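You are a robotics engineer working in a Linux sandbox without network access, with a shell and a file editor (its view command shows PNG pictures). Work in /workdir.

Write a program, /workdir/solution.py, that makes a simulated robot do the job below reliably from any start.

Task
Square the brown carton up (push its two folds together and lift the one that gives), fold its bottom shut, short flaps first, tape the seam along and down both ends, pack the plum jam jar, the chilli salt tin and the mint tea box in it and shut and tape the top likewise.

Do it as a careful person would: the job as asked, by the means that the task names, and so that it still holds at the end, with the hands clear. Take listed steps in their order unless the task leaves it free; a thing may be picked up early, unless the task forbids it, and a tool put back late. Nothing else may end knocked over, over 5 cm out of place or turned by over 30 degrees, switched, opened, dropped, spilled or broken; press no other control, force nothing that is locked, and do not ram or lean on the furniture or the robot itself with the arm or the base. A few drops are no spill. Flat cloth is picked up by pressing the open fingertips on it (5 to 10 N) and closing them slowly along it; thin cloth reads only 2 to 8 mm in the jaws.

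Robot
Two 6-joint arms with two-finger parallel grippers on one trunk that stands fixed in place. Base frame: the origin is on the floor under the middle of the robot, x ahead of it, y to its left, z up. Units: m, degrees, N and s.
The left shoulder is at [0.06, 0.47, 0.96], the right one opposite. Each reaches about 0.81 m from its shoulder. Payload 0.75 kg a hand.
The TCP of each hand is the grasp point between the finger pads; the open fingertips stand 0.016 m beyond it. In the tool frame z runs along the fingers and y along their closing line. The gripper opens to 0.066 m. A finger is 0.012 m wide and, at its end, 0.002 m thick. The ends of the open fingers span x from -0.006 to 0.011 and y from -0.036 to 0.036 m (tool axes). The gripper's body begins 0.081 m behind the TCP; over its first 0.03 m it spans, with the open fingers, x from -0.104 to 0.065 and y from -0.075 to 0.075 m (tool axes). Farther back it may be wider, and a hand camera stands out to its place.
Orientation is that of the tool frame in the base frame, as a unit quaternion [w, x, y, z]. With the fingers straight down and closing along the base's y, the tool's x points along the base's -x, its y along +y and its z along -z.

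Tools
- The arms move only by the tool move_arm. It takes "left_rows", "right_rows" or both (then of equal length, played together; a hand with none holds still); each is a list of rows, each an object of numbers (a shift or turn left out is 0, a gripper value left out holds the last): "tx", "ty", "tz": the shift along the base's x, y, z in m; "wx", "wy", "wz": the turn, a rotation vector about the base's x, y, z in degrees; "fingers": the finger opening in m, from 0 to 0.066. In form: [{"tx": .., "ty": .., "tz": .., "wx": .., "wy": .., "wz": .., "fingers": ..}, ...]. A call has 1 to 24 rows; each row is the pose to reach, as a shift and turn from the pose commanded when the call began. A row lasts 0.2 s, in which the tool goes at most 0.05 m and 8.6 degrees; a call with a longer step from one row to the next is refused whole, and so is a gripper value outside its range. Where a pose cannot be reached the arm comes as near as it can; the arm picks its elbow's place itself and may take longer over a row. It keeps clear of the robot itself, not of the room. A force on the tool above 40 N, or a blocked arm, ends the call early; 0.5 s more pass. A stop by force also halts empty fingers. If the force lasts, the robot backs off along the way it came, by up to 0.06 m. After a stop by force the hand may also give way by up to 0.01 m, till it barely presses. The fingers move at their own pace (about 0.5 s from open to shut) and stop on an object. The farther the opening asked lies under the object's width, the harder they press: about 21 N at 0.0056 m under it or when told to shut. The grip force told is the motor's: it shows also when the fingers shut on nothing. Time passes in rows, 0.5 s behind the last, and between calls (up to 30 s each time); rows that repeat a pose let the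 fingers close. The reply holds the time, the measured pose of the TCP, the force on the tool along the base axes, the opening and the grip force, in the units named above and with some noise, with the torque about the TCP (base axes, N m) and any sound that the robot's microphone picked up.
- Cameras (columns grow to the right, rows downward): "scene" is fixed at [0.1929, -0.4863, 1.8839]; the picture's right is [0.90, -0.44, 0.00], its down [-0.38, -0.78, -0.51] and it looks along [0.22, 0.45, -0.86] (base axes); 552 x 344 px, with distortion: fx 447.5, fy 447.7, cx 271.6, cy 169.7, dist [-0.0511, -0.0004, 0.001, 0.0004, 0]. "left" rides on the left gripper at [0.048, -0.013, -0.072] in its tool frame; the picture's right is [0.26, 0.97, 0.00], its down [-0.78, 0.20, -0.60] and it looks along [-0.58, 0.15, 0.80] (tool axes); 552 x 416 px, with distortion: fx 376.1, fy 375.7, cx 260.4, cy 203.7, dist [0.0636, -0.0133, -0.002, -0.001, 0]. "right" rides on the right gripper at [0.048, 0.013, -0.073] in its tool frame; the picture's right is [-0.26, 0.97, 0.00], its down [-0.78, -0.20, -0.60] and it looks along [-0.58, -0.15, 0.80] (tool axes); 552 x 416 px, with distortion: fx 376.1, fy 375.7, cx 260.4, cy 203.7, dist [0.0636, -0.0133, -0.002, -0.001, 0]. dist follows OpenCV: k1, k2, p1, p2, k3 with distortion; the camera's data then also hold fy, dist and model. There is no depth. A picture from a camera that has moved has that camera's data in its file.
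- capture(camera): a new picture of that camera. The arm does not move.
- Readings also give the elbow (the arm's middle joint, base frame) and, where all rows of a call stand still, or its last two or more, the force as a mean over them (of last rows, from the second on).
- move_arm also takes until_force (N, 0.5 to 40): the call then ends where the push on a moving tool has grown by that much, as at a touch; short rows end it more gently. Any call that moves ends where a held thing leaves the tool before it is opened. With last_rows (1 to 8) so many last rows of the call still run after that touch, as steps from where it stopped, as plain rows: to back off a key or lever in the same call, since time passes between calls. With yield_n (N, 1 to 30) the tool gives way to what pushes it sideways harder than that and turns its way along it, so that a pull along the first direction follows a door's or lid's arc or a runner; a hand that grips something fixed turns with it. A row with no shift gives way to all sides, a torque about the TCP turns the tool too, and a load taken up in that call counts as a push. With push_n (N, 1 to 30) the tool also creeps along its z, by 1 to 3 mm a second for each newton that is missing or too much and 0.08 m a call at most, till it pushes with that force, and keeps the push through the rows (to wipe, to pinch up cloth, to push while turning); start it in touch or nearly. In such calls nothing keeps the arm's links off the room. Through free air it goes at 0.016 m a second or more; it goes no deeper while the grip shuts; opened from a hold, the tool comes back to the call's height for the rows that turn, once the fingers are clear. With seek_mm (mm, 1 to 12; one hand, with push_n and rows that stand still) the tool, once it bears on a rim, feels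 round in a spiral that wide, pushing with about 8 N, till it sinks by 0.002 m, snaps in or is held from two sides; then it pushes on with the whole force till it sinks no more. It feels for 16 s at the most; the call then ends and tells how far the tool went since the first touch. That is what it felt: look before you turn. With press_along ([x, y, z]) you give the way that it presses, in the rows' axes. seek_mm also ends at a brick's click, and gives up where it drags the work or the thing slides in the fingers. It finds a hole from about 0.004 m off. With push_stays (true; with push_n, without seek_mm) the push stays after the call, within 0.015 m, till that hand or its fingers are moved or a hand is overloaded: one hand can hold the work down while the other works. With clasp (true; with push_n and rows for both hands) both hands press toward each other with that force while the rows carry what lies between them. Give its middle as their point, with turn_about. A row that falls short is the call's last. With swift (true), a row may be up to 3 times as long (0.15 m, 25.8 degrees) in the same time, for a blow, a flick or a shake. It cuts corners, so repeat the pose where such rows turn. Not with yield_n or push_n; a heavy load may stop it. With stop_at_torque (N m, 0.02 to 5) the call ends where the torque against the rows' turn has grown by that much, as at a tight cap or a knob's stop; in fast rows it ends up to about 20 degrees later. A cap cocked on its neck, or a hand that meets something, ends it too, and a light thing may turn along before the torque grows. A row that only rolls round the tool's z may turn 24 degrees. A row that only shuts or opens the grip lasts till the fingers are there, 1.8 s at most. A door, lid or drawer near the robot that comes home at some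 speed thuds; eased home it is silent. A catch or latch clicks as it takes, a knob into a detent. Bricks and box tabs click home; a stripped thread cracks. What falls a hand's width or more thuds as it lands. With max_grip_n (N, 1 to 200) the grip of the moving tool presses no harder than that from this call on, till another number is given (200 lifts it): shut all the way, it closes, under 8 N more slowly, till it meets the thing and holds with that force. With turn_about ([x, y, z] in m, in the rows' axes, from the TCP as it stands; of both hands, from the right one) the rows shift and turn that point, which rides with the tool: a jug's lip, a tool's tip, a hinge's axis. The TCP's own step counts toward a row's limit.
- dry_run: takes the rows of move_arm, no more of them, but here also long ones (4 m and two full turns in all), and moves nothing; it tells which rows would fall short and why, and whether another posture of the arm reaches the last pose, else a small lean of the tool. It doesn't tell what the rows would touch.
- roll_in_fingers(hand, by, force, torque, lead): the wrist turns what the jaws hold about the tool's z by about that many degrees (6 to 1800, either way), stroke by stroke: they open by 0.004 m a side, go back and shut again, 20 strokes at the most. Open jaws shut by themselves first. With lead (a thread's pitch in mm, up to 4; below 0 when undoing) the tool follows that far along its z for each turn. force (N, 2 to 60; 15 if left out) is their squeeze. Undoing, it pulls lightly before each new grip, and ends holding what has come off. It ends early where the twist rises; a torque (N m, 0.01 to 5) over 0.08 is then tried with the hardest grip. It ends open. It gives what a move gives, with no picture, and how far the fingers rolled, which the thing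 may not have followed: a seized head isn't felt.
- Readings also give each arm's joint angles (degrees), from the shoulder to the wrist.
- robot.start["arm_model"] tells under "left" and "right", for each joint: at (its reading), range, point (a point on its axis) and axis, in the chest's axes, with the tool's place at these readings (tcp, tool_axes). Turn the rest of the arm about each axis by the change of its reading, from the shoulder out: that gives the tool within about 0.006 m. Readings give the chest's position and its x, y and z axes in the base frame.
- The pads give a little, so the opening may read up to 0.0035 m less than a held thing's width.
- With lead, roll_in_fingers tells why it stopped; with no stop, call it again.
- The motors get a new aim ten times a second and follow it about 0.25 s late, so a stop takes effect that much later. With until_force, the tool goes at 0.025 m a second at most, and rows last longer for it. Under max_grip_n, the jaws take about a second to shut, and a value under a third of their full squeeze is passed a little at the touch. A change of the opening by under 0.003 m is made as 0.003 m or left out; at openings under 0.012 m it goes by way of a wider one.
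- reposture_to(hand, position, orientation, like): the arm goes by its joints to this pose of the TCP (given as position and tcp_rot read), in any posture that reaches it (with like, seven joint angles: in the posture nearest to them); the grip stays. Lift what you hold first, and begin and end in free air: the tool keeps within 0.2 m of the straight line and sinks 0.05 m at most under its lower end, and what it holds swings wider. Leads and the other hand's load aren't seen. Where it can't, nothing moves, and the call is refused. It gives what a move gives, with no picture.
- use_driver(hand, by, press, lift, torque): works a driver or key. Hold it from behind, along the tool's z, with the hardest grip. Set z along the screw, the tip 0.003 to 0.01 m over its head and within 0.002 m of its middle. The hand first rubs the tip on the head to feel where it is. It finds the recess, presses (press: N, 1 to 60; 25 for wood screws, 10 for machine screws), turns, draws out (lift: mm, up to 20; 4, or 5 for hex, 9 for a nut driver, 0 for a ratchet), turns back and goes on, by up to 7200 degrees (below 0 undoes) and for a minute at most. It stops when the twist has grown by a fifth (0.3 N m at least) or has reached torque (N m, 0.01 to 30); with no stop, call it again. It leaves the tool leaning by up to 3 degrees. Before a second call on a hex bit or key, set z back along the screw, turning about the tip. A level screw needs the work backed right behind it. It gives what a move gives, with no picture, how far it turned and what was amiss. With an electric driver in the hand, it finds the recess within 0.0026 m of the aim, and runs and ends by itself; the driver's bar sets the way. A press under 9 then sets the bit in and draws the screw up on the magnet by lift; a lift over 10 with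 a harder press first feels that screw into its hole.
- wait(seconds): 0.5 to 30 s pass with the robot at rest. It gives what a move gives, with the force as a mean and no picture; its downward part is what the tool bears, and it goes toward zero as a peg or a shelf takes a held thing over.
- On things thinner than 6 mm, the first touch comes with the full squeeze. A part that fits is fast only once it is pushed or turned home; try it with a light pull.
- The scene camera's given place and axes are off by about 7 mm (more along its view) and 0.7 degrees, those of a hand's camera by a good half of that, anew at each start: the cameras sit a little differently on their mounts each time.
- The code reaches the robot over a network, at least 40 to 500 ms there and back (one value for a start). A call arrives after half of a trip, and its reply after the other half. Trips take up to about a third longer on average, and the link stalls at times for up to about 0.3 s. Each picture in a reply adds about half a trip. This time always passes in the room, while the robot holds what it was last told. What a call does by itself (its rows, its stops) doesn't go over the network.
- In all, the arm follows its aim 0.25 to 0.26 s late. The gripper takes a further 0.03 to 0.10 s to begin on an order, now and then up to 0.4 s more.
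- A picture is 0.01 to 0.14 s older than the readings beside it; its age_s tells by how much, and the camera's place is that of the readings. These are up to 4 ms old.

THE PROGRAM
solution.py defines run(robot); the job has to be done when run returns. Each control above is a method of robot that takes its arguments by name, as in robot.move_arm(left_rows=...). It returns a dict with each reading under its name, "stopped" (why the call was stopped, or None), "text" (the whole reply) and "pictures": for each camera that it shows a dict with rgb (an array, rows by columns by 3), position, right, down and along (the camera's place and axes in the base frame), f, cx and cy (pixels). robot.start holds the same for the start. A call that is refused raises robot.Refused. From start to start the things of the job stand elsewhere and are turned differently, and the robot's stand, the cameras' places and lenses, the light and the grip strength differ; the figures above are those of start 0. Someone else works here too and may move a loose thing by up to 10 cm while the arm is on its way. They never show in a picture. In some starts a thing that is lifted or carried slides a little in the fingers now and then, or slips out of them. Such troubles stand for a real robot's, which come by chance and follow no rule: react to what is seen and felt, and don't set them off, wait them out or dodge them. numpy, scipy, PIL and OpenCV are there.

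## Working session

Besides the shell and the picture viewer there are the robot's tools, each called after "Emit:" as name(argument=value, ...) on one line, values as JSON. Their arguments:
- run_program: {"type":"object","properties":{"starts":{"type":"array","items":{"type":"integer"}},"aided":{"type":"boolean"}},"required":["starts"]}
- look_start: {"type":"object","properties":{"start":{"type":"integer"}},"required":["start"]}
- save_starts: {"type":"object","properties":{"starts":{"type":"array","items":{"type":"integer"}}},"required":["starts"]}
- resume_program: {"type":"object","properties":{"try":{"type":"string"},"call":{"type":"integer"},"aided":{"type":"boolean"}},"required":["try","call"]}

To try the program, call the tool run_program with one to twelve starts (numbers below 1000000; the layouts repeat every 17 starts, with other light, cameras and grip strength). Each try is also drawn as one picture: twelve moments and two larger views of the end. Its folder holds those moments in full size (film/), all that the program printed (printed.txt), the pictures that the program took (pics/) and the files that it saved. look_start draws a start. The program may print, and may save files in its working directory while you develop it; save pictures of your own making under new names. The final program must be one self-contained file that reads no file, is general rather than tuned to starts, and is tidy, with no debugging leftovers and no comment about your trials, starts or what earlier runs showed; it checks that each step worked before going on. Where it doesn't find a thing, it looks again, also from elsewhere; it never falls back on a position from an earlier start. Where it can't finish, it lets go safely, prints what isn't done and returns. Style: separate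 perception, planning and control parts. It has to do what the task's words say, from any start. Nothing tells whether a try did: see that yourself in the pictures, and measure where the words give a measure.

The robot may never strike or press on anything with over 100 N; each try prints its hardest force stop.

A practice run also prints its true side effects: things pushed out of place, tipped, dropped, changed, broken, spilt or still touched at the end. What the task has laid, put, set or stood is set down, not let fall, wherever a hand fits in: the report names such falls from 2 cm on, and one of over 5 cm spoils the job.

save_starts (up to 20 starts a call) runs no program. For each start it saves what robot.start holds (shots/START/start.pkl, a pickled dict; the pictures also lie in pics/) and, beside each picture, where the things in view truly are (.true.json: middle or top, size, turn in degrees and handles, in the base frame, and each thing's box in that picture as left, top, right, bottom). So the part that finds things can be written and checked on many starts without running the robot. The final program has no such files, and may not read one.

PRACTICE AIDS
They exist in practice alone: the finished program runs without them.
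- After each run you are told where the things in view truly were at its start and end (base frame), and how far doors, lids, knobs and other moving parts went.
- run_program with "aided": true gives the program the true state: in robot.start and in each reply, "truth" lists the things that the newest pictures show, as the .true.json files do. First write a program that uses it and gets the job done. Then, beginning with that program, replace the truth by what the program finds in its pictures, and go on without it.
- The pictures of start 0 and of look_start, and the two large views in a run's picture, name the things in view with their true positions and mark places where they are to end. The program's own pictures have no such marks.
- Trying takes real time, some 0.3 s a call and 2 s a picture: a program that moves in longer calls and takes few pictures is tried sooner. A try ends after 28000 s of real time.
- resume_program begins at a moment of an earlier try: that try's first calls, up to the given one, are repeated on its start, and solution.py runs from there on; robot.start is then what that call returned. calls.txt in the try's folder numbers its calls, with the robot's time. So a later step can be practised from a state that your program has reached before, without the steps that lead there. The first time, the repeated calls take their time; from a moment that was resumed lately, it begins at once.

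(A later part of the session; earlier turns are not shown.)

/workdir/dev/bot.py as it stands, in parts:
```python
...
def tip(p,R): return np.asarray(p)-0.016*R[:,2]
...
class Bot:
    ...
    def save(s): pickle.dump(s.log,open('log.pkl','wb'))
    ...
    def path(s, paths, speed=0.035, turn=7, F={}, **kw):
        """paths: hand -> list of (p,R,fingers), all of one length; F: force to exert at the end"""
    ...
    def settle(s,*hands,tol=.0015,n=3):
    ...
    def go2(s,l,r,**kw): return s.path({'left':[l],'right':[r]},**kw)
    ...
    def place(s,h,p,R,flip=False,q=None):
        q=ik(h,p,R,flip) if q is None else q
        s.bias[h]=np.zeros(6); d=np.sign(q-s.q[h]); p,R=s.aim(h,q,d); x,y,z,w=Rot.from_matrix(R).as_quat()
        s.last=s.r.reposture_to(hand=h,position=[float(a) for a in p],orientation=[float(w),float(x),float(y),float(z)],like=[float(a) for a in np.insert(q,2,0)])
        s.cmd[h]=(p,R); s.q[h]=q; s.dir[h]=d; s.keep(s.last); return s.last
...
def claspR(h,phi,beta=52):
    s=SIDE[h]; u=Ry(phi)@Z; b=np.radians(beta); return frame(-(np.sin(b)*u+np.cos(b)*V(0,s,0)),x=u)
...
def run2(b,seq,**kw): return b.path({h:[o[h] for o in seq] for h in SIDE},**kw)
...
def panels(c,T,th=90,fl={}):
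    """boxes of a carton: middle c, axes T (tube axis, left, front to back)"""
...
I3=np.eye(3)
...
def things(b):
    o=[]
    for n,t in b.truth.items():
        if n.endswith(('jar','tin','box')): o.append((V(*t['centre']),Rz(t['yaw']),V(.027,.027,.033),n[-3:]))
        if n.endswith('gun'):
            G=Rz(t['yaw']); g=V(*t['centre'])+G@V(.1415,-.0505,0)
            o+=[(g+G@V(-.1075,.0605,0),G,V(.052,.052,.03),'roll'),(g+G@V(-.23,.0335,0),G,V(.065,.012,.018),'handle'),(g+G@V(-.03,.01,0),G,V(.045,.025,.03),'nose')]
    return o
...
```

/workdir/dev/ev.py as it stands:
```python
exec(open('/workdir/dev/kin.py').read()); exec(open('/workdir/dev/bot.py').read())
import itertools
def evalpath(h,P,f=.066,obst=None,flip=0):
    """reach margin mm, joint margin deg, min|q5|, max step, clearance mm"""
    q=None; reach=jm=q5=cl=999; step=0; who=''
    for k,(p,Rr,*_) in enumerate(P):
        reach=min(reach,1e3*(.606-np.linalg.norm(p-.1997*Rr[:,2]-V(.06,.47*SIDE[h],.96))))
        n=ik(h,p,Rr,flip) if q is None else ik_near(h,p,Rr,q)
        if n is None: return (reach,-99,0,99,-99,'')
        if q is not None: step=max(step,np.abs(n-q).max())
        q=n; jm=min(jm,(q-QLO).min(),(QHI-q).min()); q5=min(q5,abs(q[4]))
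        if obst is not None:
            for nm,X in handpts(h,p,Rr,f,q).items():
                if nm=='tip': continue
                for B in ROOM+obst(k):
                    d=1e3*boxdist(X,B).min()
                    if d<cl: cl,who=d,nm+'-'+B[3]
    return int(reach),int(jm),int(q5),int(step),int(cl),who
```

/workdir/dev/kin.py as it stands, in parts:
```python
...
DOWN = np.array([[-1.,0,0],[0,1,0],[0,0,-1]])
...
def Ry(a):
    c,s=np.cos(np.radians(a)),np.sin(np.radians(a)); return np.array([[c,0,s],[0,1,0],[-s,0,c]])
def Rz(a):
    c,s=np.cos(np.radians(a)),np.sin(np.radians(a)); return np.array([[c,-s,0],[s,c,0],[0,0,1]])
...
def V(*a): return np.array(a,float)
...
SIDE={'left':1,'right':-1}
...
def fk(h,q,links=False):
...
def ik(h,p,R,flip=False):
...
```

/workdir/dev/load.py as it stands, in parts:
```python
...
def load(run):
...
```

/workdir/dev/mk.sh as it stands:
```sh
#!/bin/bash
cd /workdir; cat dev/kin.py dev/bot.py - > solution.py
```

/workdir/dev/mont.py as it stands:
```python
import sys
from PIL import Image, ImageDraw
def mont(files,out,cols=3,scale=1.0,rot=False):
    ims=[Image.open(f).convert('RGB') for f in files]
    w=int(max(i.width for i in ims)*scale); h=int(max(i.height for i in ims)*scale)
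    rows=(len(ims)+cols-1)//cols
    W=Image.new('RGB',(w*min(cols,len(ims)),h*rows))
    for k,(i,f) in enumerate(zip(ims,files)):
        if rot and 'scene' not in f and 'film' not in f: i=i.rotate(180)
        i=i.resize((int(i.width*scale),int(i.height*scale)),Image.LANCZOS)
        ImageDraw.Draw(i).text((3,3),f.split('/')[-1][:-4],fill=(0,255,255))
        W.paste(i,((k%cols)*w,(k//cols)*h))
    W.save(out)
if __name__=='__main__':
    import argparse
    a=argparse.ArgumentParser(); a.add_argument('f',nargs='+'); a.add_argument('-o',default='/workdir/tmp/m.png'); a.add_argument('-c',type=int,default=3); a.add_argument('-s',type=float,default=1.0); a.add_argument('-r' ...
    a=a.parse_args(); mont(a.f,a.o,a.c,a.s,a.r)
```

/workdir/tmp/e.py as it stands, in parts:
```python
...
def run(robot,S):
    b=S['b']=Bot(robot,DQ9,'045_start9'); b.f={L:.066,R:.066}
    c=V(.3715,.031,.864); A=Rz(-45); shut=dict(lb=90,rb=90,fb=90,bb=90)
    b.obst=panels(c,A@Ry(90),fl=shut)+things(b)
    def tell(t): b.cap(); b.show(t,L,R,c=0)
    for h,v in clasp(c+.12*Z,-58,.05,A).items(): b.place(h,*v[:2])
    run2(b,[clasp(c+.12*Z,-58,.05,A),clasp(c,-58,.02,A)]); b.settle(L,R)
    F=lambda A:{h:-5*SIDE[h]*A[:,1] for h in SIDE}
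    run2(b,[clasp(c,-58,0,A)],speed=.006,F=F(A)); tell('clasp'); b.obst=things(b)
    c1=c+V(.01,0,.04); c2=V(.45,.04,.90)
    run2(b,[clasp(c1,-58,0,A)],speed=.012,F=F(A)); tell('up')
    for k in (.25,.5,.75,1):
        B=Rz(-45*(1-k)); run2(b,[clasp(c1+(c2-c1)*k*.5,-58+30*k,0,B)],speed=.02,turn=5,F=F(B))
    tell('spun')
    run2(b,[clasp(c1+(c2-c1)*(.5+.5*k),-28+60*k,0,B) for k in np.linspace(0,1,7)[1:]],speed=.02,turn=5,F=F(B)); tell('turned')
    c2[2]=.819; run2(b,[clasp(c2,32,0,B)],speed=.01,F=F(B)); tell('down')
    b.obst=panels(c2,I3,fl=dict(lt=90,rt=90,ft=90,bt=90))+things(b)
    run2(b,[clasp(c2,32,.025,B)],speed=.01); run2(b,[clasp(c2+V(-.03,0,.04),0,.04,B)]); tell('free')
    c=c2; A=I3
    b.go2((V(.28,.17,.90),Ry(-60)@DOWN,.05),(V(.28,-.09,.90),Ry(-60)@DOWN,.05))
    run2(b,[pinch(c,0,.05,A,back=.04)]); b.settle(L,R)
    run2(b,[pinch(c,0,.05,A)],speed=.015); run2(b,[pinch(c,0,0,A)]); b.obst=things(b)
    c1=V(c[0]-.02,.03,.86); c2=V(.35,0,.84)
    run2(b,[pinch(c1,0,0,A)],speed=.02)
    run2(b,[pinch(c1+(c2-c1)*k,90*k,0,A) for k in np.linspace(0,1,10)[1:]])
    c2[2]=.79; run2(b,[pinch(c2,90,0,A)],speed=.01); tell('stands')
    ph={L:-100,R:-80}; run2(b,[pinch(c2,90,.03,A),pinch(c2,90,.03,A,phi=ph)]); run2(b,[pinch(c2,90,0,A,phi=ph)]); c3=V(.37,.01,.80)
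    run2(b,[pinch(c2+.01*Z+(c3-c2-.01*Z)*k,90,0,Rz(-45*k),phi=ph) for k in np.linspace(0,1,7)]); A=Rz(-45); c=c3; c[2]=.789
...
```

```bash
cd /workdir; cat > tmp/q.py <<'EOF'
exec(open('/workdir/dev/ev.py').read())
c=V(.37,.03,.864)
for x2,y2,fr in itertools.product((.42,.45),(0.02,),(0,.5,1,None)):
  c1=c+V(.01,0,.04); c2=V(x2,y2,.90)
  if fr is None: S=[(c,0,0),(c1,0,0)]+[(c1+(c2-c1)*k,0,90*k) for k in np.linspace(0,1,12)[1:]]+[(V(x2,y2,.819),0,90)]
  else: S=[(c,-45,0),(c1,-45,0)]+[(c1+(c2-c1)*k*.7,-45*(1-k),90*fr*k) for k in np.linspace(0,1,9)[1:]]+[(c1+(c2-c1)*(.7+.3*k),0,90*(fr+(1-fr)*k)) for k in np.linspace(0,1,9)[1:]]+[(V(x2,y2,.819),0,90)]
  for h in SIDE:
    o=[]
    for be,ph,ro,fl in itertools.product((10,18,25,35,45,55,65,72),range(-80,0,10),(0,180),(0,1)):
        P=[(tip(cc+Rz(a)@V(0,SIDE[h]*.109,0),Rr),Rr) for cc,a,T in S for Rr in [Rz(a)@claspR(h,ph+T,be)@Rz(ro)]]
        e=evalpath(h,P,flip=fl); sc=min(e[0]/2,e[1],e[2])
        if sc>8: e2=evalpath(h,P[:1]+P[-1:],obst=lambda k:[]); sc=min(sc,e2[4]); o.append((sc,be,ph,ro,fl,e[:4],e2[4:]))
    print(x2,y2,fr,h,sorted(o)[::-1][:2])
EOF
python3 tmp/q.py
```

```text
0.42 0.02 0 left [(26, 35, -60, 180, 1, (131, 26, 36, 24), (59, 'finger-table')), (26, 35, -60, 0, 0, (131, 26, 36, 24), (37, 'bump-table'))]
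0.42 0.02 0 right [(14, 45, -40, 180, 1, (75, 15, 14, 49), (20, 'rail-platform')), (13, 35, -30, 180, 1, (90, 13, 21, 27), (17, 'cam-platform'))]
0.42 0.02 0.5 left [(28, 45, -60, 180, 1, (125, 28, 33, 11), (63, 'finger-table')), (28, 45, -60, 0, 0, (125, 28, 33, 11), (62, 'bump-table'))]
0.42 0.02 0.5 right [(13, 55, -50, 180, 0, (61, 17, 15, 46), (13, 'rail-platform')), (13, 35, -30, 180, 1, (90, 13, 14, 57), (17, 'cam-platform'))]
0.42 0.02 1 left [(32, 55, -70, 180, 1, (121, 32, 38, 26), (73, 'rail-table')), (32, 55, -70, 0, 0, (121, 32, 38, 26), (73, 'rail-table'))]
0.42 0.02 1 right [(13, 55, -50, 180, 0, (61, 17, 22, 50), (13, 'rail-platform')), (13, 35, -30, 180, 1, (90, 13, 14, 79), (17, 'cam-platform'))]
0.42 0.02 None left [(31, 35, -70, 180, 1, (167, 31, 36, 18), (63, 'wrist-platform')), (29, 25, -70, 180, 1, (184, 29, 50, 13), (55, 'cam-table'))]
0.42 0.02 None right [(31, 35, -80, 180, 1, (168, 32, 31, 20), (38, 'bump-platform')), (29, 35, -70, 180, 1, (151, 29, 31, 20), (63, 'wrist-platform'))]
0.45 0.02 0 left [(24, 35, -60, 180, 1, (122, 24, 37, 24), (59, 'finger-table')), (24, 35, -60, 0, 0, (122, 24, 37, 24), (37, 'bump-table'))]
0.45 0.02 0 right [(9, 45, -40, 180, 1, (48, 9, 14, 46), (20, 'rail-platform')), (9, 35, -40, 180, 1, (76, 13, 26, 27), (9, 'rail-platform'))]
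0.45 0.02 0.5 left [(27, 45, -70, 180, 1, (118, 28, 27, 13), (68, 'rail-table')), (27, 45, -70, 0, 0, (118, 28, 27, 13), (66, 'bump-table'))]
0.45 0.02 0.5 right [(11, 55, -50, 180, 0, (35, 11, 15, 43), (13, 'rail-platform')), (9, 35, -40, 180, 1, (76, 13, 15, 48), (9, 'rail-platform'))]
0.45 0.02 1 left [(31, 55, -80, 180, 1, (118, 31, 34, 29), (58, 'rail-table')), (31, 55, -80, 0, 0, (118, 31, 34, 29), (58, 'rail-table'))]
0.45 0.02 1 right [(11, 55, -50, 180, 0, (35, 11, 22, 50), (13, 'rail-platform')), (9, 35, -40, 180, 1, (76, 13, 12, 68), (9, 'rail-platform'))]
0.45 0.02 None left [(27, 35, -70, 180, 1, (140, 27, 37, 18), (63, 'wrist-platform')), (27, 35, -80, 180, 1, (158, 27, 37, 19), (38, 'bump-platform'))]
0.45 0.02 None right [(29, 35, -80, 180, 1, (142, 29, 31, 21), (38, 'bump-platform')), (26, 25, -80, 180, 1, (156, 26, 45, 14), (38, 'bump-platform'))]
```

```bash
cd /workdir; cat > tmp/q.py <<'EOF'
exec(open('/workdir/dev/ev.py').read())
c=V(.37,.03,.864); c0=V(.40,.02,.864); c2=V(.43,.02,.90)
Sf=[(c0,0,0)]+[(c0+.036*Z+(c2-c0-.036*Z)*k,0,90*k) for k in np.linspace(0,1,12)]+[(V(*c2[:2],.819),0,90)]
Ss=[(c+.02*Z+(c0-c)*k,-45*(1-k),0) for k in np.linspace(0,1,9)]
for S,Be,Ph in((Sf,(18,25,35,45,55),range(-80,0,10)),(Ss,(55,65,72),range(-30,31,10))):
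  for h in SIDE:
    o=[]
    for be,ph,ro in itertools.product(Be,Ph,(0,180)):
        P=[(tip(cc+Rz(a)@V(0,SIDE[h]*.109,0),Rr),Rr) for cc,a,T in S for Rr in [Rz(a)@claspR(h,ph+T,be)@Rz(ro)]]
        e=evalpath(h,P); sc=min(e[0]/2,e[1],e[2])
        if sc>8: e2=evalpath(h,P[:1]+P[-1:],obst=lambda k:[]); sc=min(sc,e2[4]); o.append((sc,be,ph,ro,e[:4],e2[4:],ik(h,*P[0]).round()[3:],ik(h,*P[-1]).round()[3:]))
    print(h,*sorted(o,key=lambda a:-a[0])[:4],sep='\n  ')
EOF
python3 tmp/q.py
```

```text
left
  (22, 35, -60, 0, (141, 22, 36, 18), (37, 'bump-table'), array([152.,  55., -55.]), array([69., 69., 85.]))
  (22, 35, -50, 0, (125, 22, 36, 18), (37, 'bump-table'), array([143.,  47., -40.]), array([68., 75., 94.]))
  (19, 25, -40, 0, (135, 19, 50, 13), (20, 'bump-table'), array([123.,  55., -20.]), array([79., 79., 94.]))
  (18, 35, -40, 0, (109, 18, 36, 18), (38, 'bump-table'), array([131.,  41., -22.]), array([ 68.,  82., 103.]))
right
  (20, 35, -50, 0, (110, 20, 31, 20), (37, 'bump-table'), array([149.,  43., -41.]), array([70., 73., 98.]))
  (18, 25, -40, 0, (121, 18, 46, 14), (20, 'bump-table'), array([128.,  51., -19.]), array([81., 76., 97.]))
  (16, 18, -30, 0, (131, 16, 55, 11), (16, 'rail-table'), array([118.,  58.,  -5.]), array([ 90.,  79., 100.]))
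  (16, 25, -50, 0, (133, 20, 46, 14), (16, 'bump-table'), array([136.,  54., -35.]), array([82., 72., 87.]))
left
  (36, 72, -10, 0, (88, 36, 42, 8), (154, 'finger-table'), array([21., 67., 71.]), array([ 10.,  43., 124.]))
  (36, 72, -10, 180, (88, 36, 42, 8), (154, 'finger-table'), array([  21.,   67., -109.]), array([ 10.,  43., -56.]))
  (34, 65, -10, 0, (84, 34, 37, 8), (152, 'finger-table'), array([28., 70., 66.]), array([ 22.,  37., 112.]))
  (34, 65, -10, 180, (84, 34, 37, 8), (152, 'finger-table'), array([  28.,   70., -114.]), array([ 22.,  37., -68.]))
right
  (43, 72, 0, 180, (125, 43, 44, 10), (97, 'finger-platform'), array([-8., 46., 23.]), array([ 16.,  56., -55.]))
  (41, 72, -10, 180, (150, 48, 41, 11), (90, 'finger-platform'), array([-20.,  52.,  32.]), array([  8.,  45., -50.]))
  (38, 72, 10, 180, (100, 38, 41, 11), (104, 'finger-platform'), array([ 7., 42., 11.]), array([ 22.,  68., -56.]))
  (33, 65, 0, 180, (143, 46, 33, 13), (94, 'finger-platform'), array([-14.,  36.,  29.]), array([ 25.,  50., -63.]))
```

```bash
cd /workdir; cat >> dev/bot.py <<'EOF'
def clasp(c,T,gap,A=np.eye(3),g=None,f=.066):
    o={}
    for h in SIDE:
        be,ph,ro=g[h]; Rr=A@claspR(h,ph+T,be)@Rz(ro); o[h]=(tip(c+A@V(0,SIDE[h]*(.109+gap),0),Rr),Rr,f)
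    return o
def jgo2(b,o,bulge={},**kw):
    Q={h:min((ik(h,*o[h][:2],fl) for fl in (0,1)),key=lambda q:q[4]*b.q[h][4]<0) for h in o}; n=int(max(np.abs(Q[h]-b.q[h]).max() for h in o)/6)+1
    return b.path({h:[(p+np.sin(np.pi*i/n)*bulge.get(h,0*Z),R,o[h][2]) for i in range(1,n+1) for p,R in [fk(h,b.q[h]+(Q[h]-b.q[h])*i/n)]] for h in o},turn=8,**kw)
EOF
python3 - <<'EOF'
s=open('tmp/e.py').read()
a=s.index("    for h,v in clasp("); e=s.index("    c=c2; A=I3")
s=s[:a]+'''    g={L:(70,-10,0),R:(70,0,180)}; u=.012*Z
    for h,v in clasp(c+.12*Z,0,.03,A,g).items(): b.place(h,*v[:2])
    run2(b,[clasp(c+.12*Z,0,.03,A,g),clasp(c+u,0,.016,A,g)]); b.settle(L,R)
    F=lambda A:{h:-5*SIDE[h]*A[:,1] for h in SIDE}
    run2(b,[clasp(c+u,0,0,A,g)],speed=.006,F=F(A)); tell('clasp'); b.obst=things(b)
    c0=V(.40,.02,.864); run2(b,[clasp(c+u+.015*Z,0,0,A,g)],speed=.012,F=F(A)); tell('up')
    for k in (.25,.5,.75,1):
        B=Rz(-45*(1-k)); run2(b,[clasp(c+u+.015*Z+(c0-c)*k,0,0,B,g)],speed=.02,turn=5,F=F(B))
    c=c0; run2(b,[clasp(c+u,0,0,B,g)],speed=.006,F=F(B)); b.obst=panels(c,Ry(90),fl=shut)+things(b); run2(b,[clasp(c+u,0,.02,B,g),clasp(c+.07*Z,0,.06,B,g)]); tell('spun')
    g={L:(35,-50,0),R:(35,-50,0)}; jgo2(b,clasp(c+.07*Z,0,.06,B,g)); run2(b,[clasp(c,0,.016,B,g)]); b.settle(L,R)
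    run2(b,[clasp(c,0,0,B,g)],speed=.006,F=F(B)); b.obst=things(b)
    c1=c+.04*Z; c2=V(.44,.02,.90); run2(b,[clasp(c1,0,0,B,g)],speed=.012,F=F(B)); tell('up')
    run2(b,[clasp(c1+(c2-c1)*k,90*k,0,B,g) for k in np.linspace(0,1,11)[1:]],speed=.02,turn=5,F=F(B)); tell('turned')
    c2[2]=.819; run2(b,[clasp(c2,90,0,B,g)],speed=.01,F=F(B)); tell('down')
    b.obst=panels(c2,I3,fl=dict(lt=90,rt=90,ft=90,bt=90))+things(b)
    run2(b,[clasp(c2,90,.025,B,g)],speed=.01); run2(b,[clasp(c2+V(-.06,0,.08),90,.07,B,g)]); tell('free')
'''+s[e:]
s=s.replace("b.go2((V(.28,.17,.90),Ry(-60)@DOWN,.05),(V(.28,-.09,.90),Ry(-60)@DOWN,.05))","jgo2(b,{L:(V(.27,.17,.93),Ry(-60)@DOWN,.05),R:(V(.27,-.13,.93),Ry(-60)@DOWN,.05)})")
open('tmp/e.py','w').write(s)
EOF
dev/mk.sh < tmp/e.py; python3 dev/mock.py 9 045
```

```text
MOCK: t=326 line 324 close l-finger-l:-1 l-finger-lb:1 r-finger-fb:4 r-finger-bb:4 r-finger-r:-1 r-finger-rb:1
MOCK: t=350 line 333 close l-bump-roll:-8
MOCK: t=352 line 335 close l-bump-roll:-9 l-bump-handle:3
MOCK: t=353 line 335 close r-bump-box:0
MOCK: t=360 line 338 close l-cam-platform:1 r-cam-platform:1
MOCK: t=364 line 339 close l-finger-lb:-2 r-finger-rb:-2
mock done, t=391
```

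```bash
cd /workdir; python3 - <<'EOF'
s=open('tmp/e.py').read()
s=s.replace("g={L:(70,-10,0),R:(70,0,180)}","g={L:(62,-10,0),R:(65,0,180)}")
s=s.replace("g={L:(35,-50,0),R:(35,-50,0)}; jgo2(b,clasp(c+.07*Z,0,.06,B,g));","g={L:(35,-70,180),R:(35,-70,180)}\n    for h,v in clasp(c+.1*Z,0,.08,B,g).items(): b.place(h,*v[:2],True)\n   ")
s=s.replace("c2=V(.44,.02,.90)","c2=V(.455,.02,.90)")
s=s.replace("jgo2(b,{L:(V(.27,.17,.93),Ry(-60)@DOWN,.05),R:(V(.27,-.13,.93),Ry(-60)@DOWN,.05)})","for h in SIDE: b.place(h,V(.28,.02+SIDE[h]*.16,.96),Ry(-60)@DOWN)")
open('tmp/e.py','w').write(s)
EOF
dev/mk.sh < tmp/e.py; python3 dev/mock.py 9 045
```

```text
MOCK: t=326 line 324 close l-finger-l:3 r-finger-r:1 r-finger-rb:4
MOCK: t=362 line 341 close l-finger-lb:-2 r-finger-rb:-2
mock done, t=390
```

```bash
cd /workdir; sed -i 's/V(.28,.02+SIDE\[h\]\*.16,.96)/V(.27,.02+SIDE[h]*.115,.96)/' tmp/e.py; dev/mk.sh < tmp/e.py; python3 dev/mock.py 9 045
```

```text
MOCK: t=326 line 324 close l-finger-l:3 r-finger-r:1 r-finger-rb:4
MOCK: t=362 line 341 close l-finger-lb:-2 r-finger-rb:-2
mock done, t=390
```

Emit:
resume_program(try="045_start9", call=180, aided=true)

```text
start 9: the program ran to its end; ended at 425 s after 59 calls; force stops 7, the hardest at 56 N; side effects: none; picture: runs/046_start9/film.png
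truly, at the start (base frame, m): brown carton middle [0.415, 0.07, 0.742], turned -90.0 degrees; plum jam jar middle [0.583, -0.303, 0.775], turned 97.0 degrees; brown carton inside top [0.372, 0.07, 0.818], turned -90.0 degrees; chilli salt tin middle [0.494, -0.313, 0.77], turned 97.0 degrees; mint tea box middle [0.404, -0.324, 0.777], turned 97.0 degrees; brown carton left bottom flap middle [0.332, 0.1, 0.748], turned to 0.0 degrees (shut 90.0, open 0.0); brown carton front bottom flap middle [0.328, 0.07, 0.742], turned to 0.0 degrees (shut 90.0, open 0.0); brown carton left wall middle [0.415, 0.1, 0.748], turned to 2.0 degrees (shut 90.0, open 0.0); pantry tray middle [0.494, -0.313, 0.746], turned 97.0 degrees; brown carton right wall middle [0.414, -0.11, 0.744], turned to 2.0 degrees (shut 90.0, open 0.0); brown carton left top flap middle [0.497, 0.1, 0.748], turned to 0.0 degrees (shut 90.0, open 0.0); brown carton front top flap middle [0.501, 0.07, 0.742], turned to 0.0 degrees (shut 90.0, open 0.0); brown carton back wall middle [0.414, -0.08, 0.751], turned to 178.0 degrees (shut 90.0, open 0.0); brown carton back bottom flap middle [0.328, -0.08, 0.751], turned to 0.0 degrees (shut 90.0, open 0.0); brown carton back top flap middle [0.501, -0.08, 0.751], turned to 0.0 degrees (shut 90.0, open 0.0); red tape gun middle [0.456, 0.35, 0.769], turned 0.0 degrees
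truly, at the end (base frame, m): brown carton middle [0.311, 0.105, 0.864], turned -91.0 degrees; plum jam jar middle [0.583, -0.303, 0.775], turned 97.0 degrees; chilli salt tin middle [0.494, -0.313, 0.77], turned 97.0 degrees; mint tea box middle [0.404, -0.324, 0.777], turned 97.0 degrees; brown carton front bottom flap middle [0.349, 0.104, 0.912], turned to 90.3 degrees (shut 90.0, open 0.0); brown carton back bottom flap middle [0.426, 0.097, 0.911], turned to 90.3 degrees (shut 90.0, open 0.0); brown carton right bottom flap middle [0.388, 0.032, 0.907], turned to 91.6 degrees (shut 90.0, open 0.0); brown carton back wall middle [0.464, 0.096, 0.863], turned to 92.5 degrees (shut 90.0, open 0.0); brown carton right wall middle [0.385, -0.006, 0.864], turned to 87.5 degrees (shut 90.0, open 0.0); brown carton right top flap middle [0.385, -0.007, 0.781], turned to -0.7 degrees (shut 90.0, open 0.0); red tape gun middle [0.455, 0.348, 0.769], turned 0.0 degrees; pantry tray middle [0.494, -0.313, 0.746], turned 97.0 degrees
truly, parts that move: brown carton left bottom flap turns from 90 (shut) to 0 (open) degrees: 0 at the start, 0 to 90.5 on the way, 90.2 at the end; brown carton front bottom flap turns from 90 (shut) to 0 (open) degrees: 0 at the start, 0 to 90.4 on the way, 90.3 at the end; brown carton left wall turns from 90 (shut) to 0 (open) degrees: 2 at the start, 2 to 87.5 on the way, 87.5 at the end; brown carton right wall turns from 90 (shut) to 0 (open) degrees: 2 at the start, 2 to 87.5 on the way, 87.5 at the end; brown carton left top flap turns from 90 (shut) to 0 (open) degrees: 0 at the start, 0 to 0 on the way, 0 at the end; brown carton front top flap turns from 90 (shut) to 0 (open) degrees: 0 at the start, -17.5 to 14.9 on the way, 5.6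 at the end; brown carton back wall turns from 90 (shut) to 0 (open) degrees: 178 at the start, 92.5 to 178 on the way, 92.5 at the end; brown carton back bottom flap turns from 90 (shut) to 0 (open) degrees: 0 at the start, 0 to 90.4 on the way, 90.3 at the end
 tip[0.449 0.118 0.822] e[ -6 -11   3] F[-2  1  1] | r tip[ 0.448 -0.079  0.824] e[-7 10  4] F[-2 -1  1] C[0.248, 0.026, 0.864] yaw -88.0 tilt 90 wall [87.5]
free t=372 | l tip[0.394 0.197 0.898] e[ 0 -2 -1] F[ 3 -1 -1] | r tip[ 0.393 -0.158  0.899] e[-2  1  0] F[ 2  1 -2] C[0.248, 0.026, 0.864] yaw -88.0 tilt 90 wall [87.5]
   ! 382.3 ['stopped in row 4 (left hand): the force on the tool passed its limit at 56 N (the readings are from after the stop); the commanded pose is now the measured one']
   ! 384.4 ['stopped in row 6 (left hand): the force on the tool passed its limit at 51 N (the readings are from after the stop); the commanded pose is now the measured one']
   ! 386.0 ['stopped in row 4 (left hand): the force on the tool passed its limit at 48 N (the readings are from after the stop); the commanded pose is now the measured one']
   ! 388.1 ['stopped in row 4 (left hand): the force on the tool passed its limit at 44 N (the readings are from after the stop); the commanded pose is now the measured one']
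stands t=395 | l tip[0.347 0.104 0.914] e[ 4 -3 28] F[ 1  2 24] | r tip[ 0.344 -0.103  0.894] e[1 4 9] F[0 0 1] C[0.25, 0.083, 0.864] yaw -77.0 tilt 90 wall [87.5]
free t=408 | l tip[0.449 0.082 0.941] e[ 2 -2  6] F[ 1  1 -2] | r tip[ 0.294 -0.061  0.941] e[2 3 7] F[ 0  0 -1] C[0.333, 0.079, 0.864] yaw -92.0 tilt 90 wall [87.5]
{'inside': None, 'back bottom flap': [0.448, 0.068, 0.912], 'left bottom flap': [0.411, 0.142, 0.908], 'front bottom flap': [0.371, 0.078, 0.912], 'right bottom flap': [0.408, 0.004, 0.907], 'back wall': [0.486, 0.067, 0.864], 'left wall': [0.414, 0.18, 0.864], 'right wall': [0.405, -0.034, 0.864], 'back top flap': [0.481, 0.067, 0.778], 'right top flap': [0.405, -0.033, 0.781], 'front top flap': [0.33, 0.079, 0.778]}
   ! 413.9 ['stopped in row 1 (left hand): the force on the tool passed its limit at 47 N (the readings are from after the stop); the commanded pose is now the measured one']
   ! 416.8 ['stopped in row 10 (left hand): the force on the tool passed its limit at 41 N (the readings are from after the stop); the commanded pose is now the measured one']
b:5 f:11 r:-0
   ! 422.1 ['stopped in row 4 (left hand): the force on the tool passed its limit at 52 N (the readings are from after the stop); the commanded pose is now the measured one']
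b:8 f:6 r:-1
end t=424 | l tip[0.353 0.099 0.917] e[ -9   9 -40] F[-4  2 -1] | r tip[ 0.38  -0.064  0.964] e[2 4 7] F[ 1  0 -2] C[0.311, 0.105, 0.864] yaw -91.0 tilt 90 wall [87.5]
```

```bash
cd /workdir; P=$(ls -d runs/0* | tail -1)/pics; python3 dev/mont.py $(ls $P/*scene.png | tail -12) -c 4 -s .7
```

```text
(no output)
```

View /workdir/tmp/m.png

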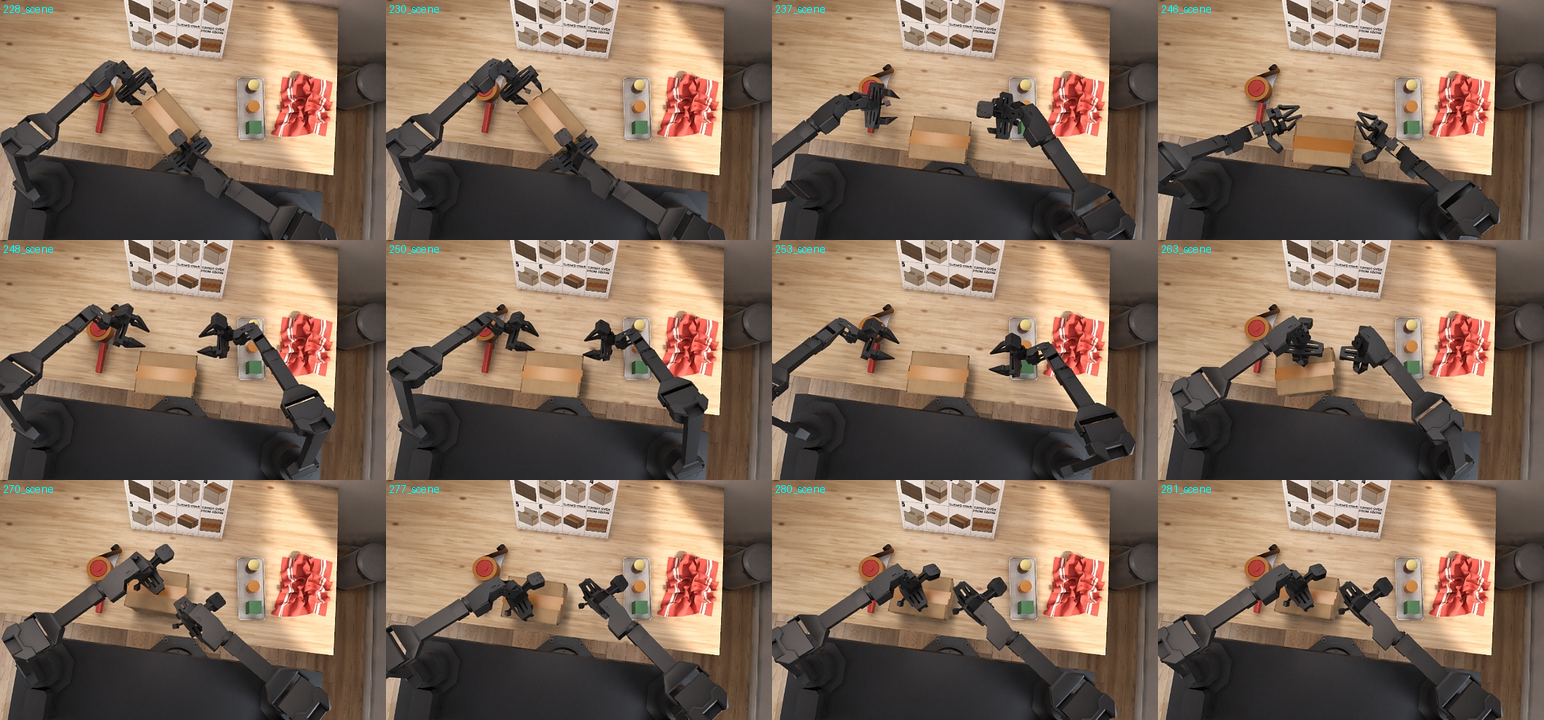

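```bash
cd /workdir; head -7 runs/046_start9/printed.txt | cut -c1-200; grep -n capture runs/046_start9/calls.txt | tail -12 | head -4
```

```text
clasp t=331 | l tip[0.456 0.113 0.877] e[8 5 1] F[11  4 -1] | r tip[ 0.288 -0.048  0.872] e[-6 -1 -4] F[ -9 -10  -1] C[0.315, 0.085, 0.864] yaw -132.0 tilt 90 wall [87.5]
up t=333 | l tip[0.457 0.115 0.891] e[8 7 0] F[ 7  7 -2] | r tip[ 0.29  -0.047  0.886] e[-4 -1 -5] F[-7 -6 -2] C[0.316, 0.086, 0.864] yaw -132.0 tilt 90 wall [87.5]
spun t=344 | l tip[0.4   0.186 0.935] e[ 0 -3  1] F[ 1 -1 -2] | r tip[ 0.398 -0.15   0.931] e[-2 -1 -3] F[ 0  1 -1] C[0.23, 0.02, 0.86] yaw -89.0 tilt 88 wall [87.5]
up t=359 | l tip[0.398 0.127 0.904] e[-2 -2  0] F[ 1  2 -3] | r tip[ 0.397 -0.087  0.904] e[-3  2  0] F[ 2 -2 -3] C[0.225, 0.022, 0.86] yaw -88.0 tilt 74 wall [87.5]
turned t=365 | l tip[0.448 0.118 0.902] e[ -7 -11   2] F[-5  2  1] | r tip[ 0.447 -0.078  0.904] e[-8 11  4] F[-3 -2  1] C[0.248, 0.026, 0.864] yaw -88.0 tilt 90 wall [87.5]
down t=368 | l tip[0.449 0.118 0.822] e[ -6 -11   3] F[-2  1  1] | r tip[ 0.448 -0.079  0.824] e[-7 10  4] F[-2 -1  1] C[0.248, 0.026, 0.864] yaw -88.0 tilt 90 wall [87.5]
free t=372 | l tip[0.394 0.197 0.898] e[ 0 -2 -1] F[ 3 -1 -1] | r tip[ 0.393 -0.158  0.899] e[-2  1  0] F[ 2  1 -2] C[0.248, 0.026, 0.864] yaw -88.0 tilt 90 wall [87.5]
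187:187 331.9 s capture
189:189 333.9 s capture
196:196 344.2 s capture
205:205 359.8 s capture
```

```bash
cd /workdir; python3 - <<'EOF'
import pickle,numpy as np
from PIL import Image
np.set_printoptions(precision=3,suppress=True,linewidth=200)
L=pickle.load(open('runs/046_start9/log.pkl','rb'))
for r in L:
    if 't' in r and 327<r['t']<345 and 'left_position' in r: print(round(r['t'],1),np.array(r['left_position']),np.round(r['left_contact_force']),np.round(r['left_ft_torque'],2),r['left_gripper_width'],np.array(r['right_position']),np.round(r['right_contact_force']),np.round(r['right_ft_torque'],2),r['right_gripper_width'])
W=Image.new('RGB',(1200,600))
for i,n in enumerate(('228','230')): W.paste(Image.open(f'runs/046_start9/pics/{n}_scene.png').crop((140,80,320,260)).resize((600,600),Image.LANCZOS),(600*i,0))
W.save('tmp/m.png')
EOF
```

```text
327.5 [0.466 0.124 0.896] [ 1. -1.  0.] [0.06 0.06 0.02] 0.0659 [ 0.278 -0.06   0.891] [1. 0. 1.] [-0.03  0.03  0.02] 0.0661
328.6 [0.465 0.124 0.894] [-4.  3. -1.] [-0.03 -0.05 -0.05] 0.0659 [ 0.278 -0.06   0.89 ] [ 0. -0.  1.] [-0.05  0.02 -0.01] 0.0661
329.9 [0.466 0.122 0.896] [-4.  2. -1.] [-0.05 -0.01  0.09] 0.0659 [ 0.278 -0.06   0.89 ] [0. 1. 0.] [-0.07  0.    0.02] 0.0661
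331.4 [0.462 0.117 0.896] [11.  4. -1.] [ 0.04 -0.03 -0.1 ] 0.0659 [ 0.285 -0.05   0.887] [ -9. -10.  -1.] [-0.04  0.03 -0.03] 0.0661
333.4 [0.462 0.118 0.91 ] [ 7.  7. -2.] [ 0.   -0.1   0.01] 0.0659 [ 0.286 -0.049  0.901] [-7. -6. -2.] [-0.03  0.08  0.01] 0.0661
335.6 [0.453 0.132 0.91 ] [ 9.  6. -0.] [ 0.19 -0.09 -0.29] 0.0659 [ 0.315 -0.066  0.904] [-2. -4. -0.] [-0.21  0.11  0.1 ] 0.0661
337.2 [0.441 0.14  0.911] [ 7.  6. -0.] [ 0.09 -0.05 -0.32] 0.0657 [ 0.344 -0.081  0.905] [ -5. -10.  -0.] [-0.08  0.01  0.26] 0.0661
338.9 [0.425 0.144 0.91 ] [ 6.  6. -1.] [ 0.12  0.04 -0.34] 0.0657 [ 0.376 -0.092  0.905] [ -5. -11.  -0.] [-0.14 -0.01  0.26] 0.0661
340.4 [0.409 0.143 0.908] [ 4.  8. -1.] [ 0.16  0.06 -0.38] 0.0657 [ 0.408 -0.099  0.907] [ -3. -11.  -0.] [-0.19 -0.07  0.33] 0.0661
341.9 [0.408 0.143 0.892] [1. 9. 3.] [ 0.23  0.04 -0.35] 0.0657 [ 0.409 -0.099  0.892] [ 1. -8.  2.] [-0.2   0.03  0.39] 0.0661
343.7 [0.399 0.192 0.953] [ 1. -1. -2.] [-0.01  0.03  0.03] 0.0659 [ 0.402 -0.153  0.949] [ 0.  1. -1.] [ 0.05  0.02 -0.05] 0.0661
```

View /workdir/tmp/m.png

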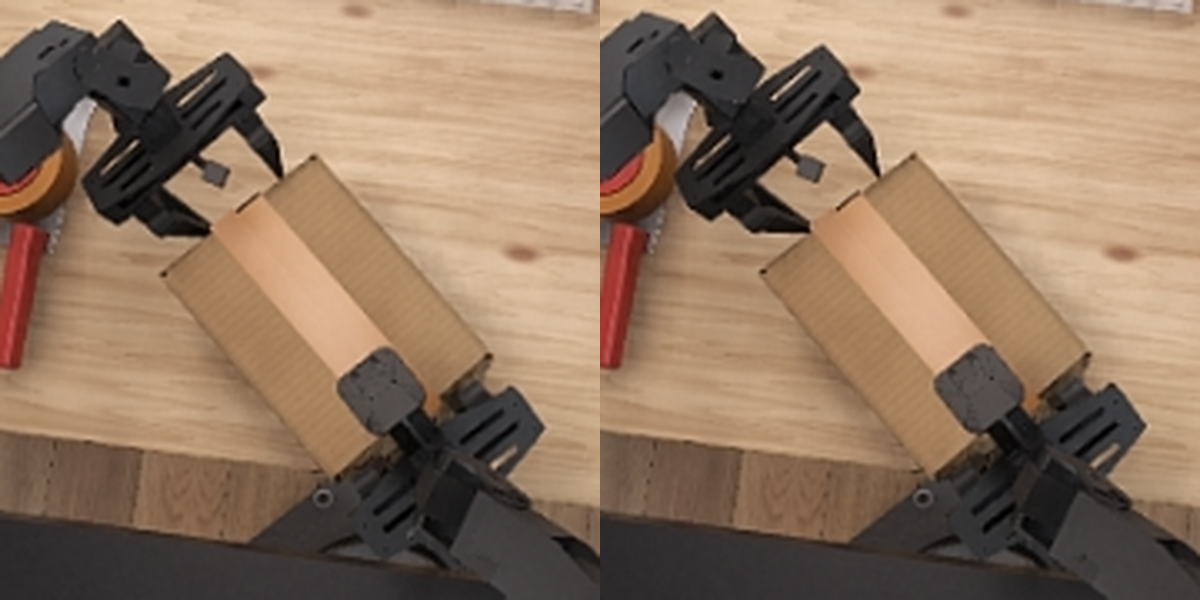

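```bash
cd /workdir; ls; ls dev; ls runs | tail -20; wc -l dev/*.py
```

```text
dev
pics
runs
shots
solution.py
start0
tmp
ba.py
base0.py
bot.py
cal1.py
cal2.py
ev.py
fit3.py
fitk.py
gunreach.py
kin.py
load.py
mk.sh
mock.py
mont.py
vis.py
027_start9
028_start9
029_start9
030_start9
031_start9
032_start9
033_start9
034_start9
035_start9
036_start9
037_start9
038_start9
039_start9
040_start9
041_start9
042_start9
043_start9
044_start9
045_start9
046_start9
   26 dev/ba.py
   32 dev/base0.py
  266 dev/bot.py
   60 dev/cal1.py
   25 dev/cal2.py
   18 dev/ev.py
   16 dev/fit3.py
   20 dev/fitk.py
   23 dev/gunreach.py
   47 dev/kin.py
   53 dev/load.py
   43 dev/mock.py
   17 dev/mont.py
   25 dev/vis.py
  671 total
```

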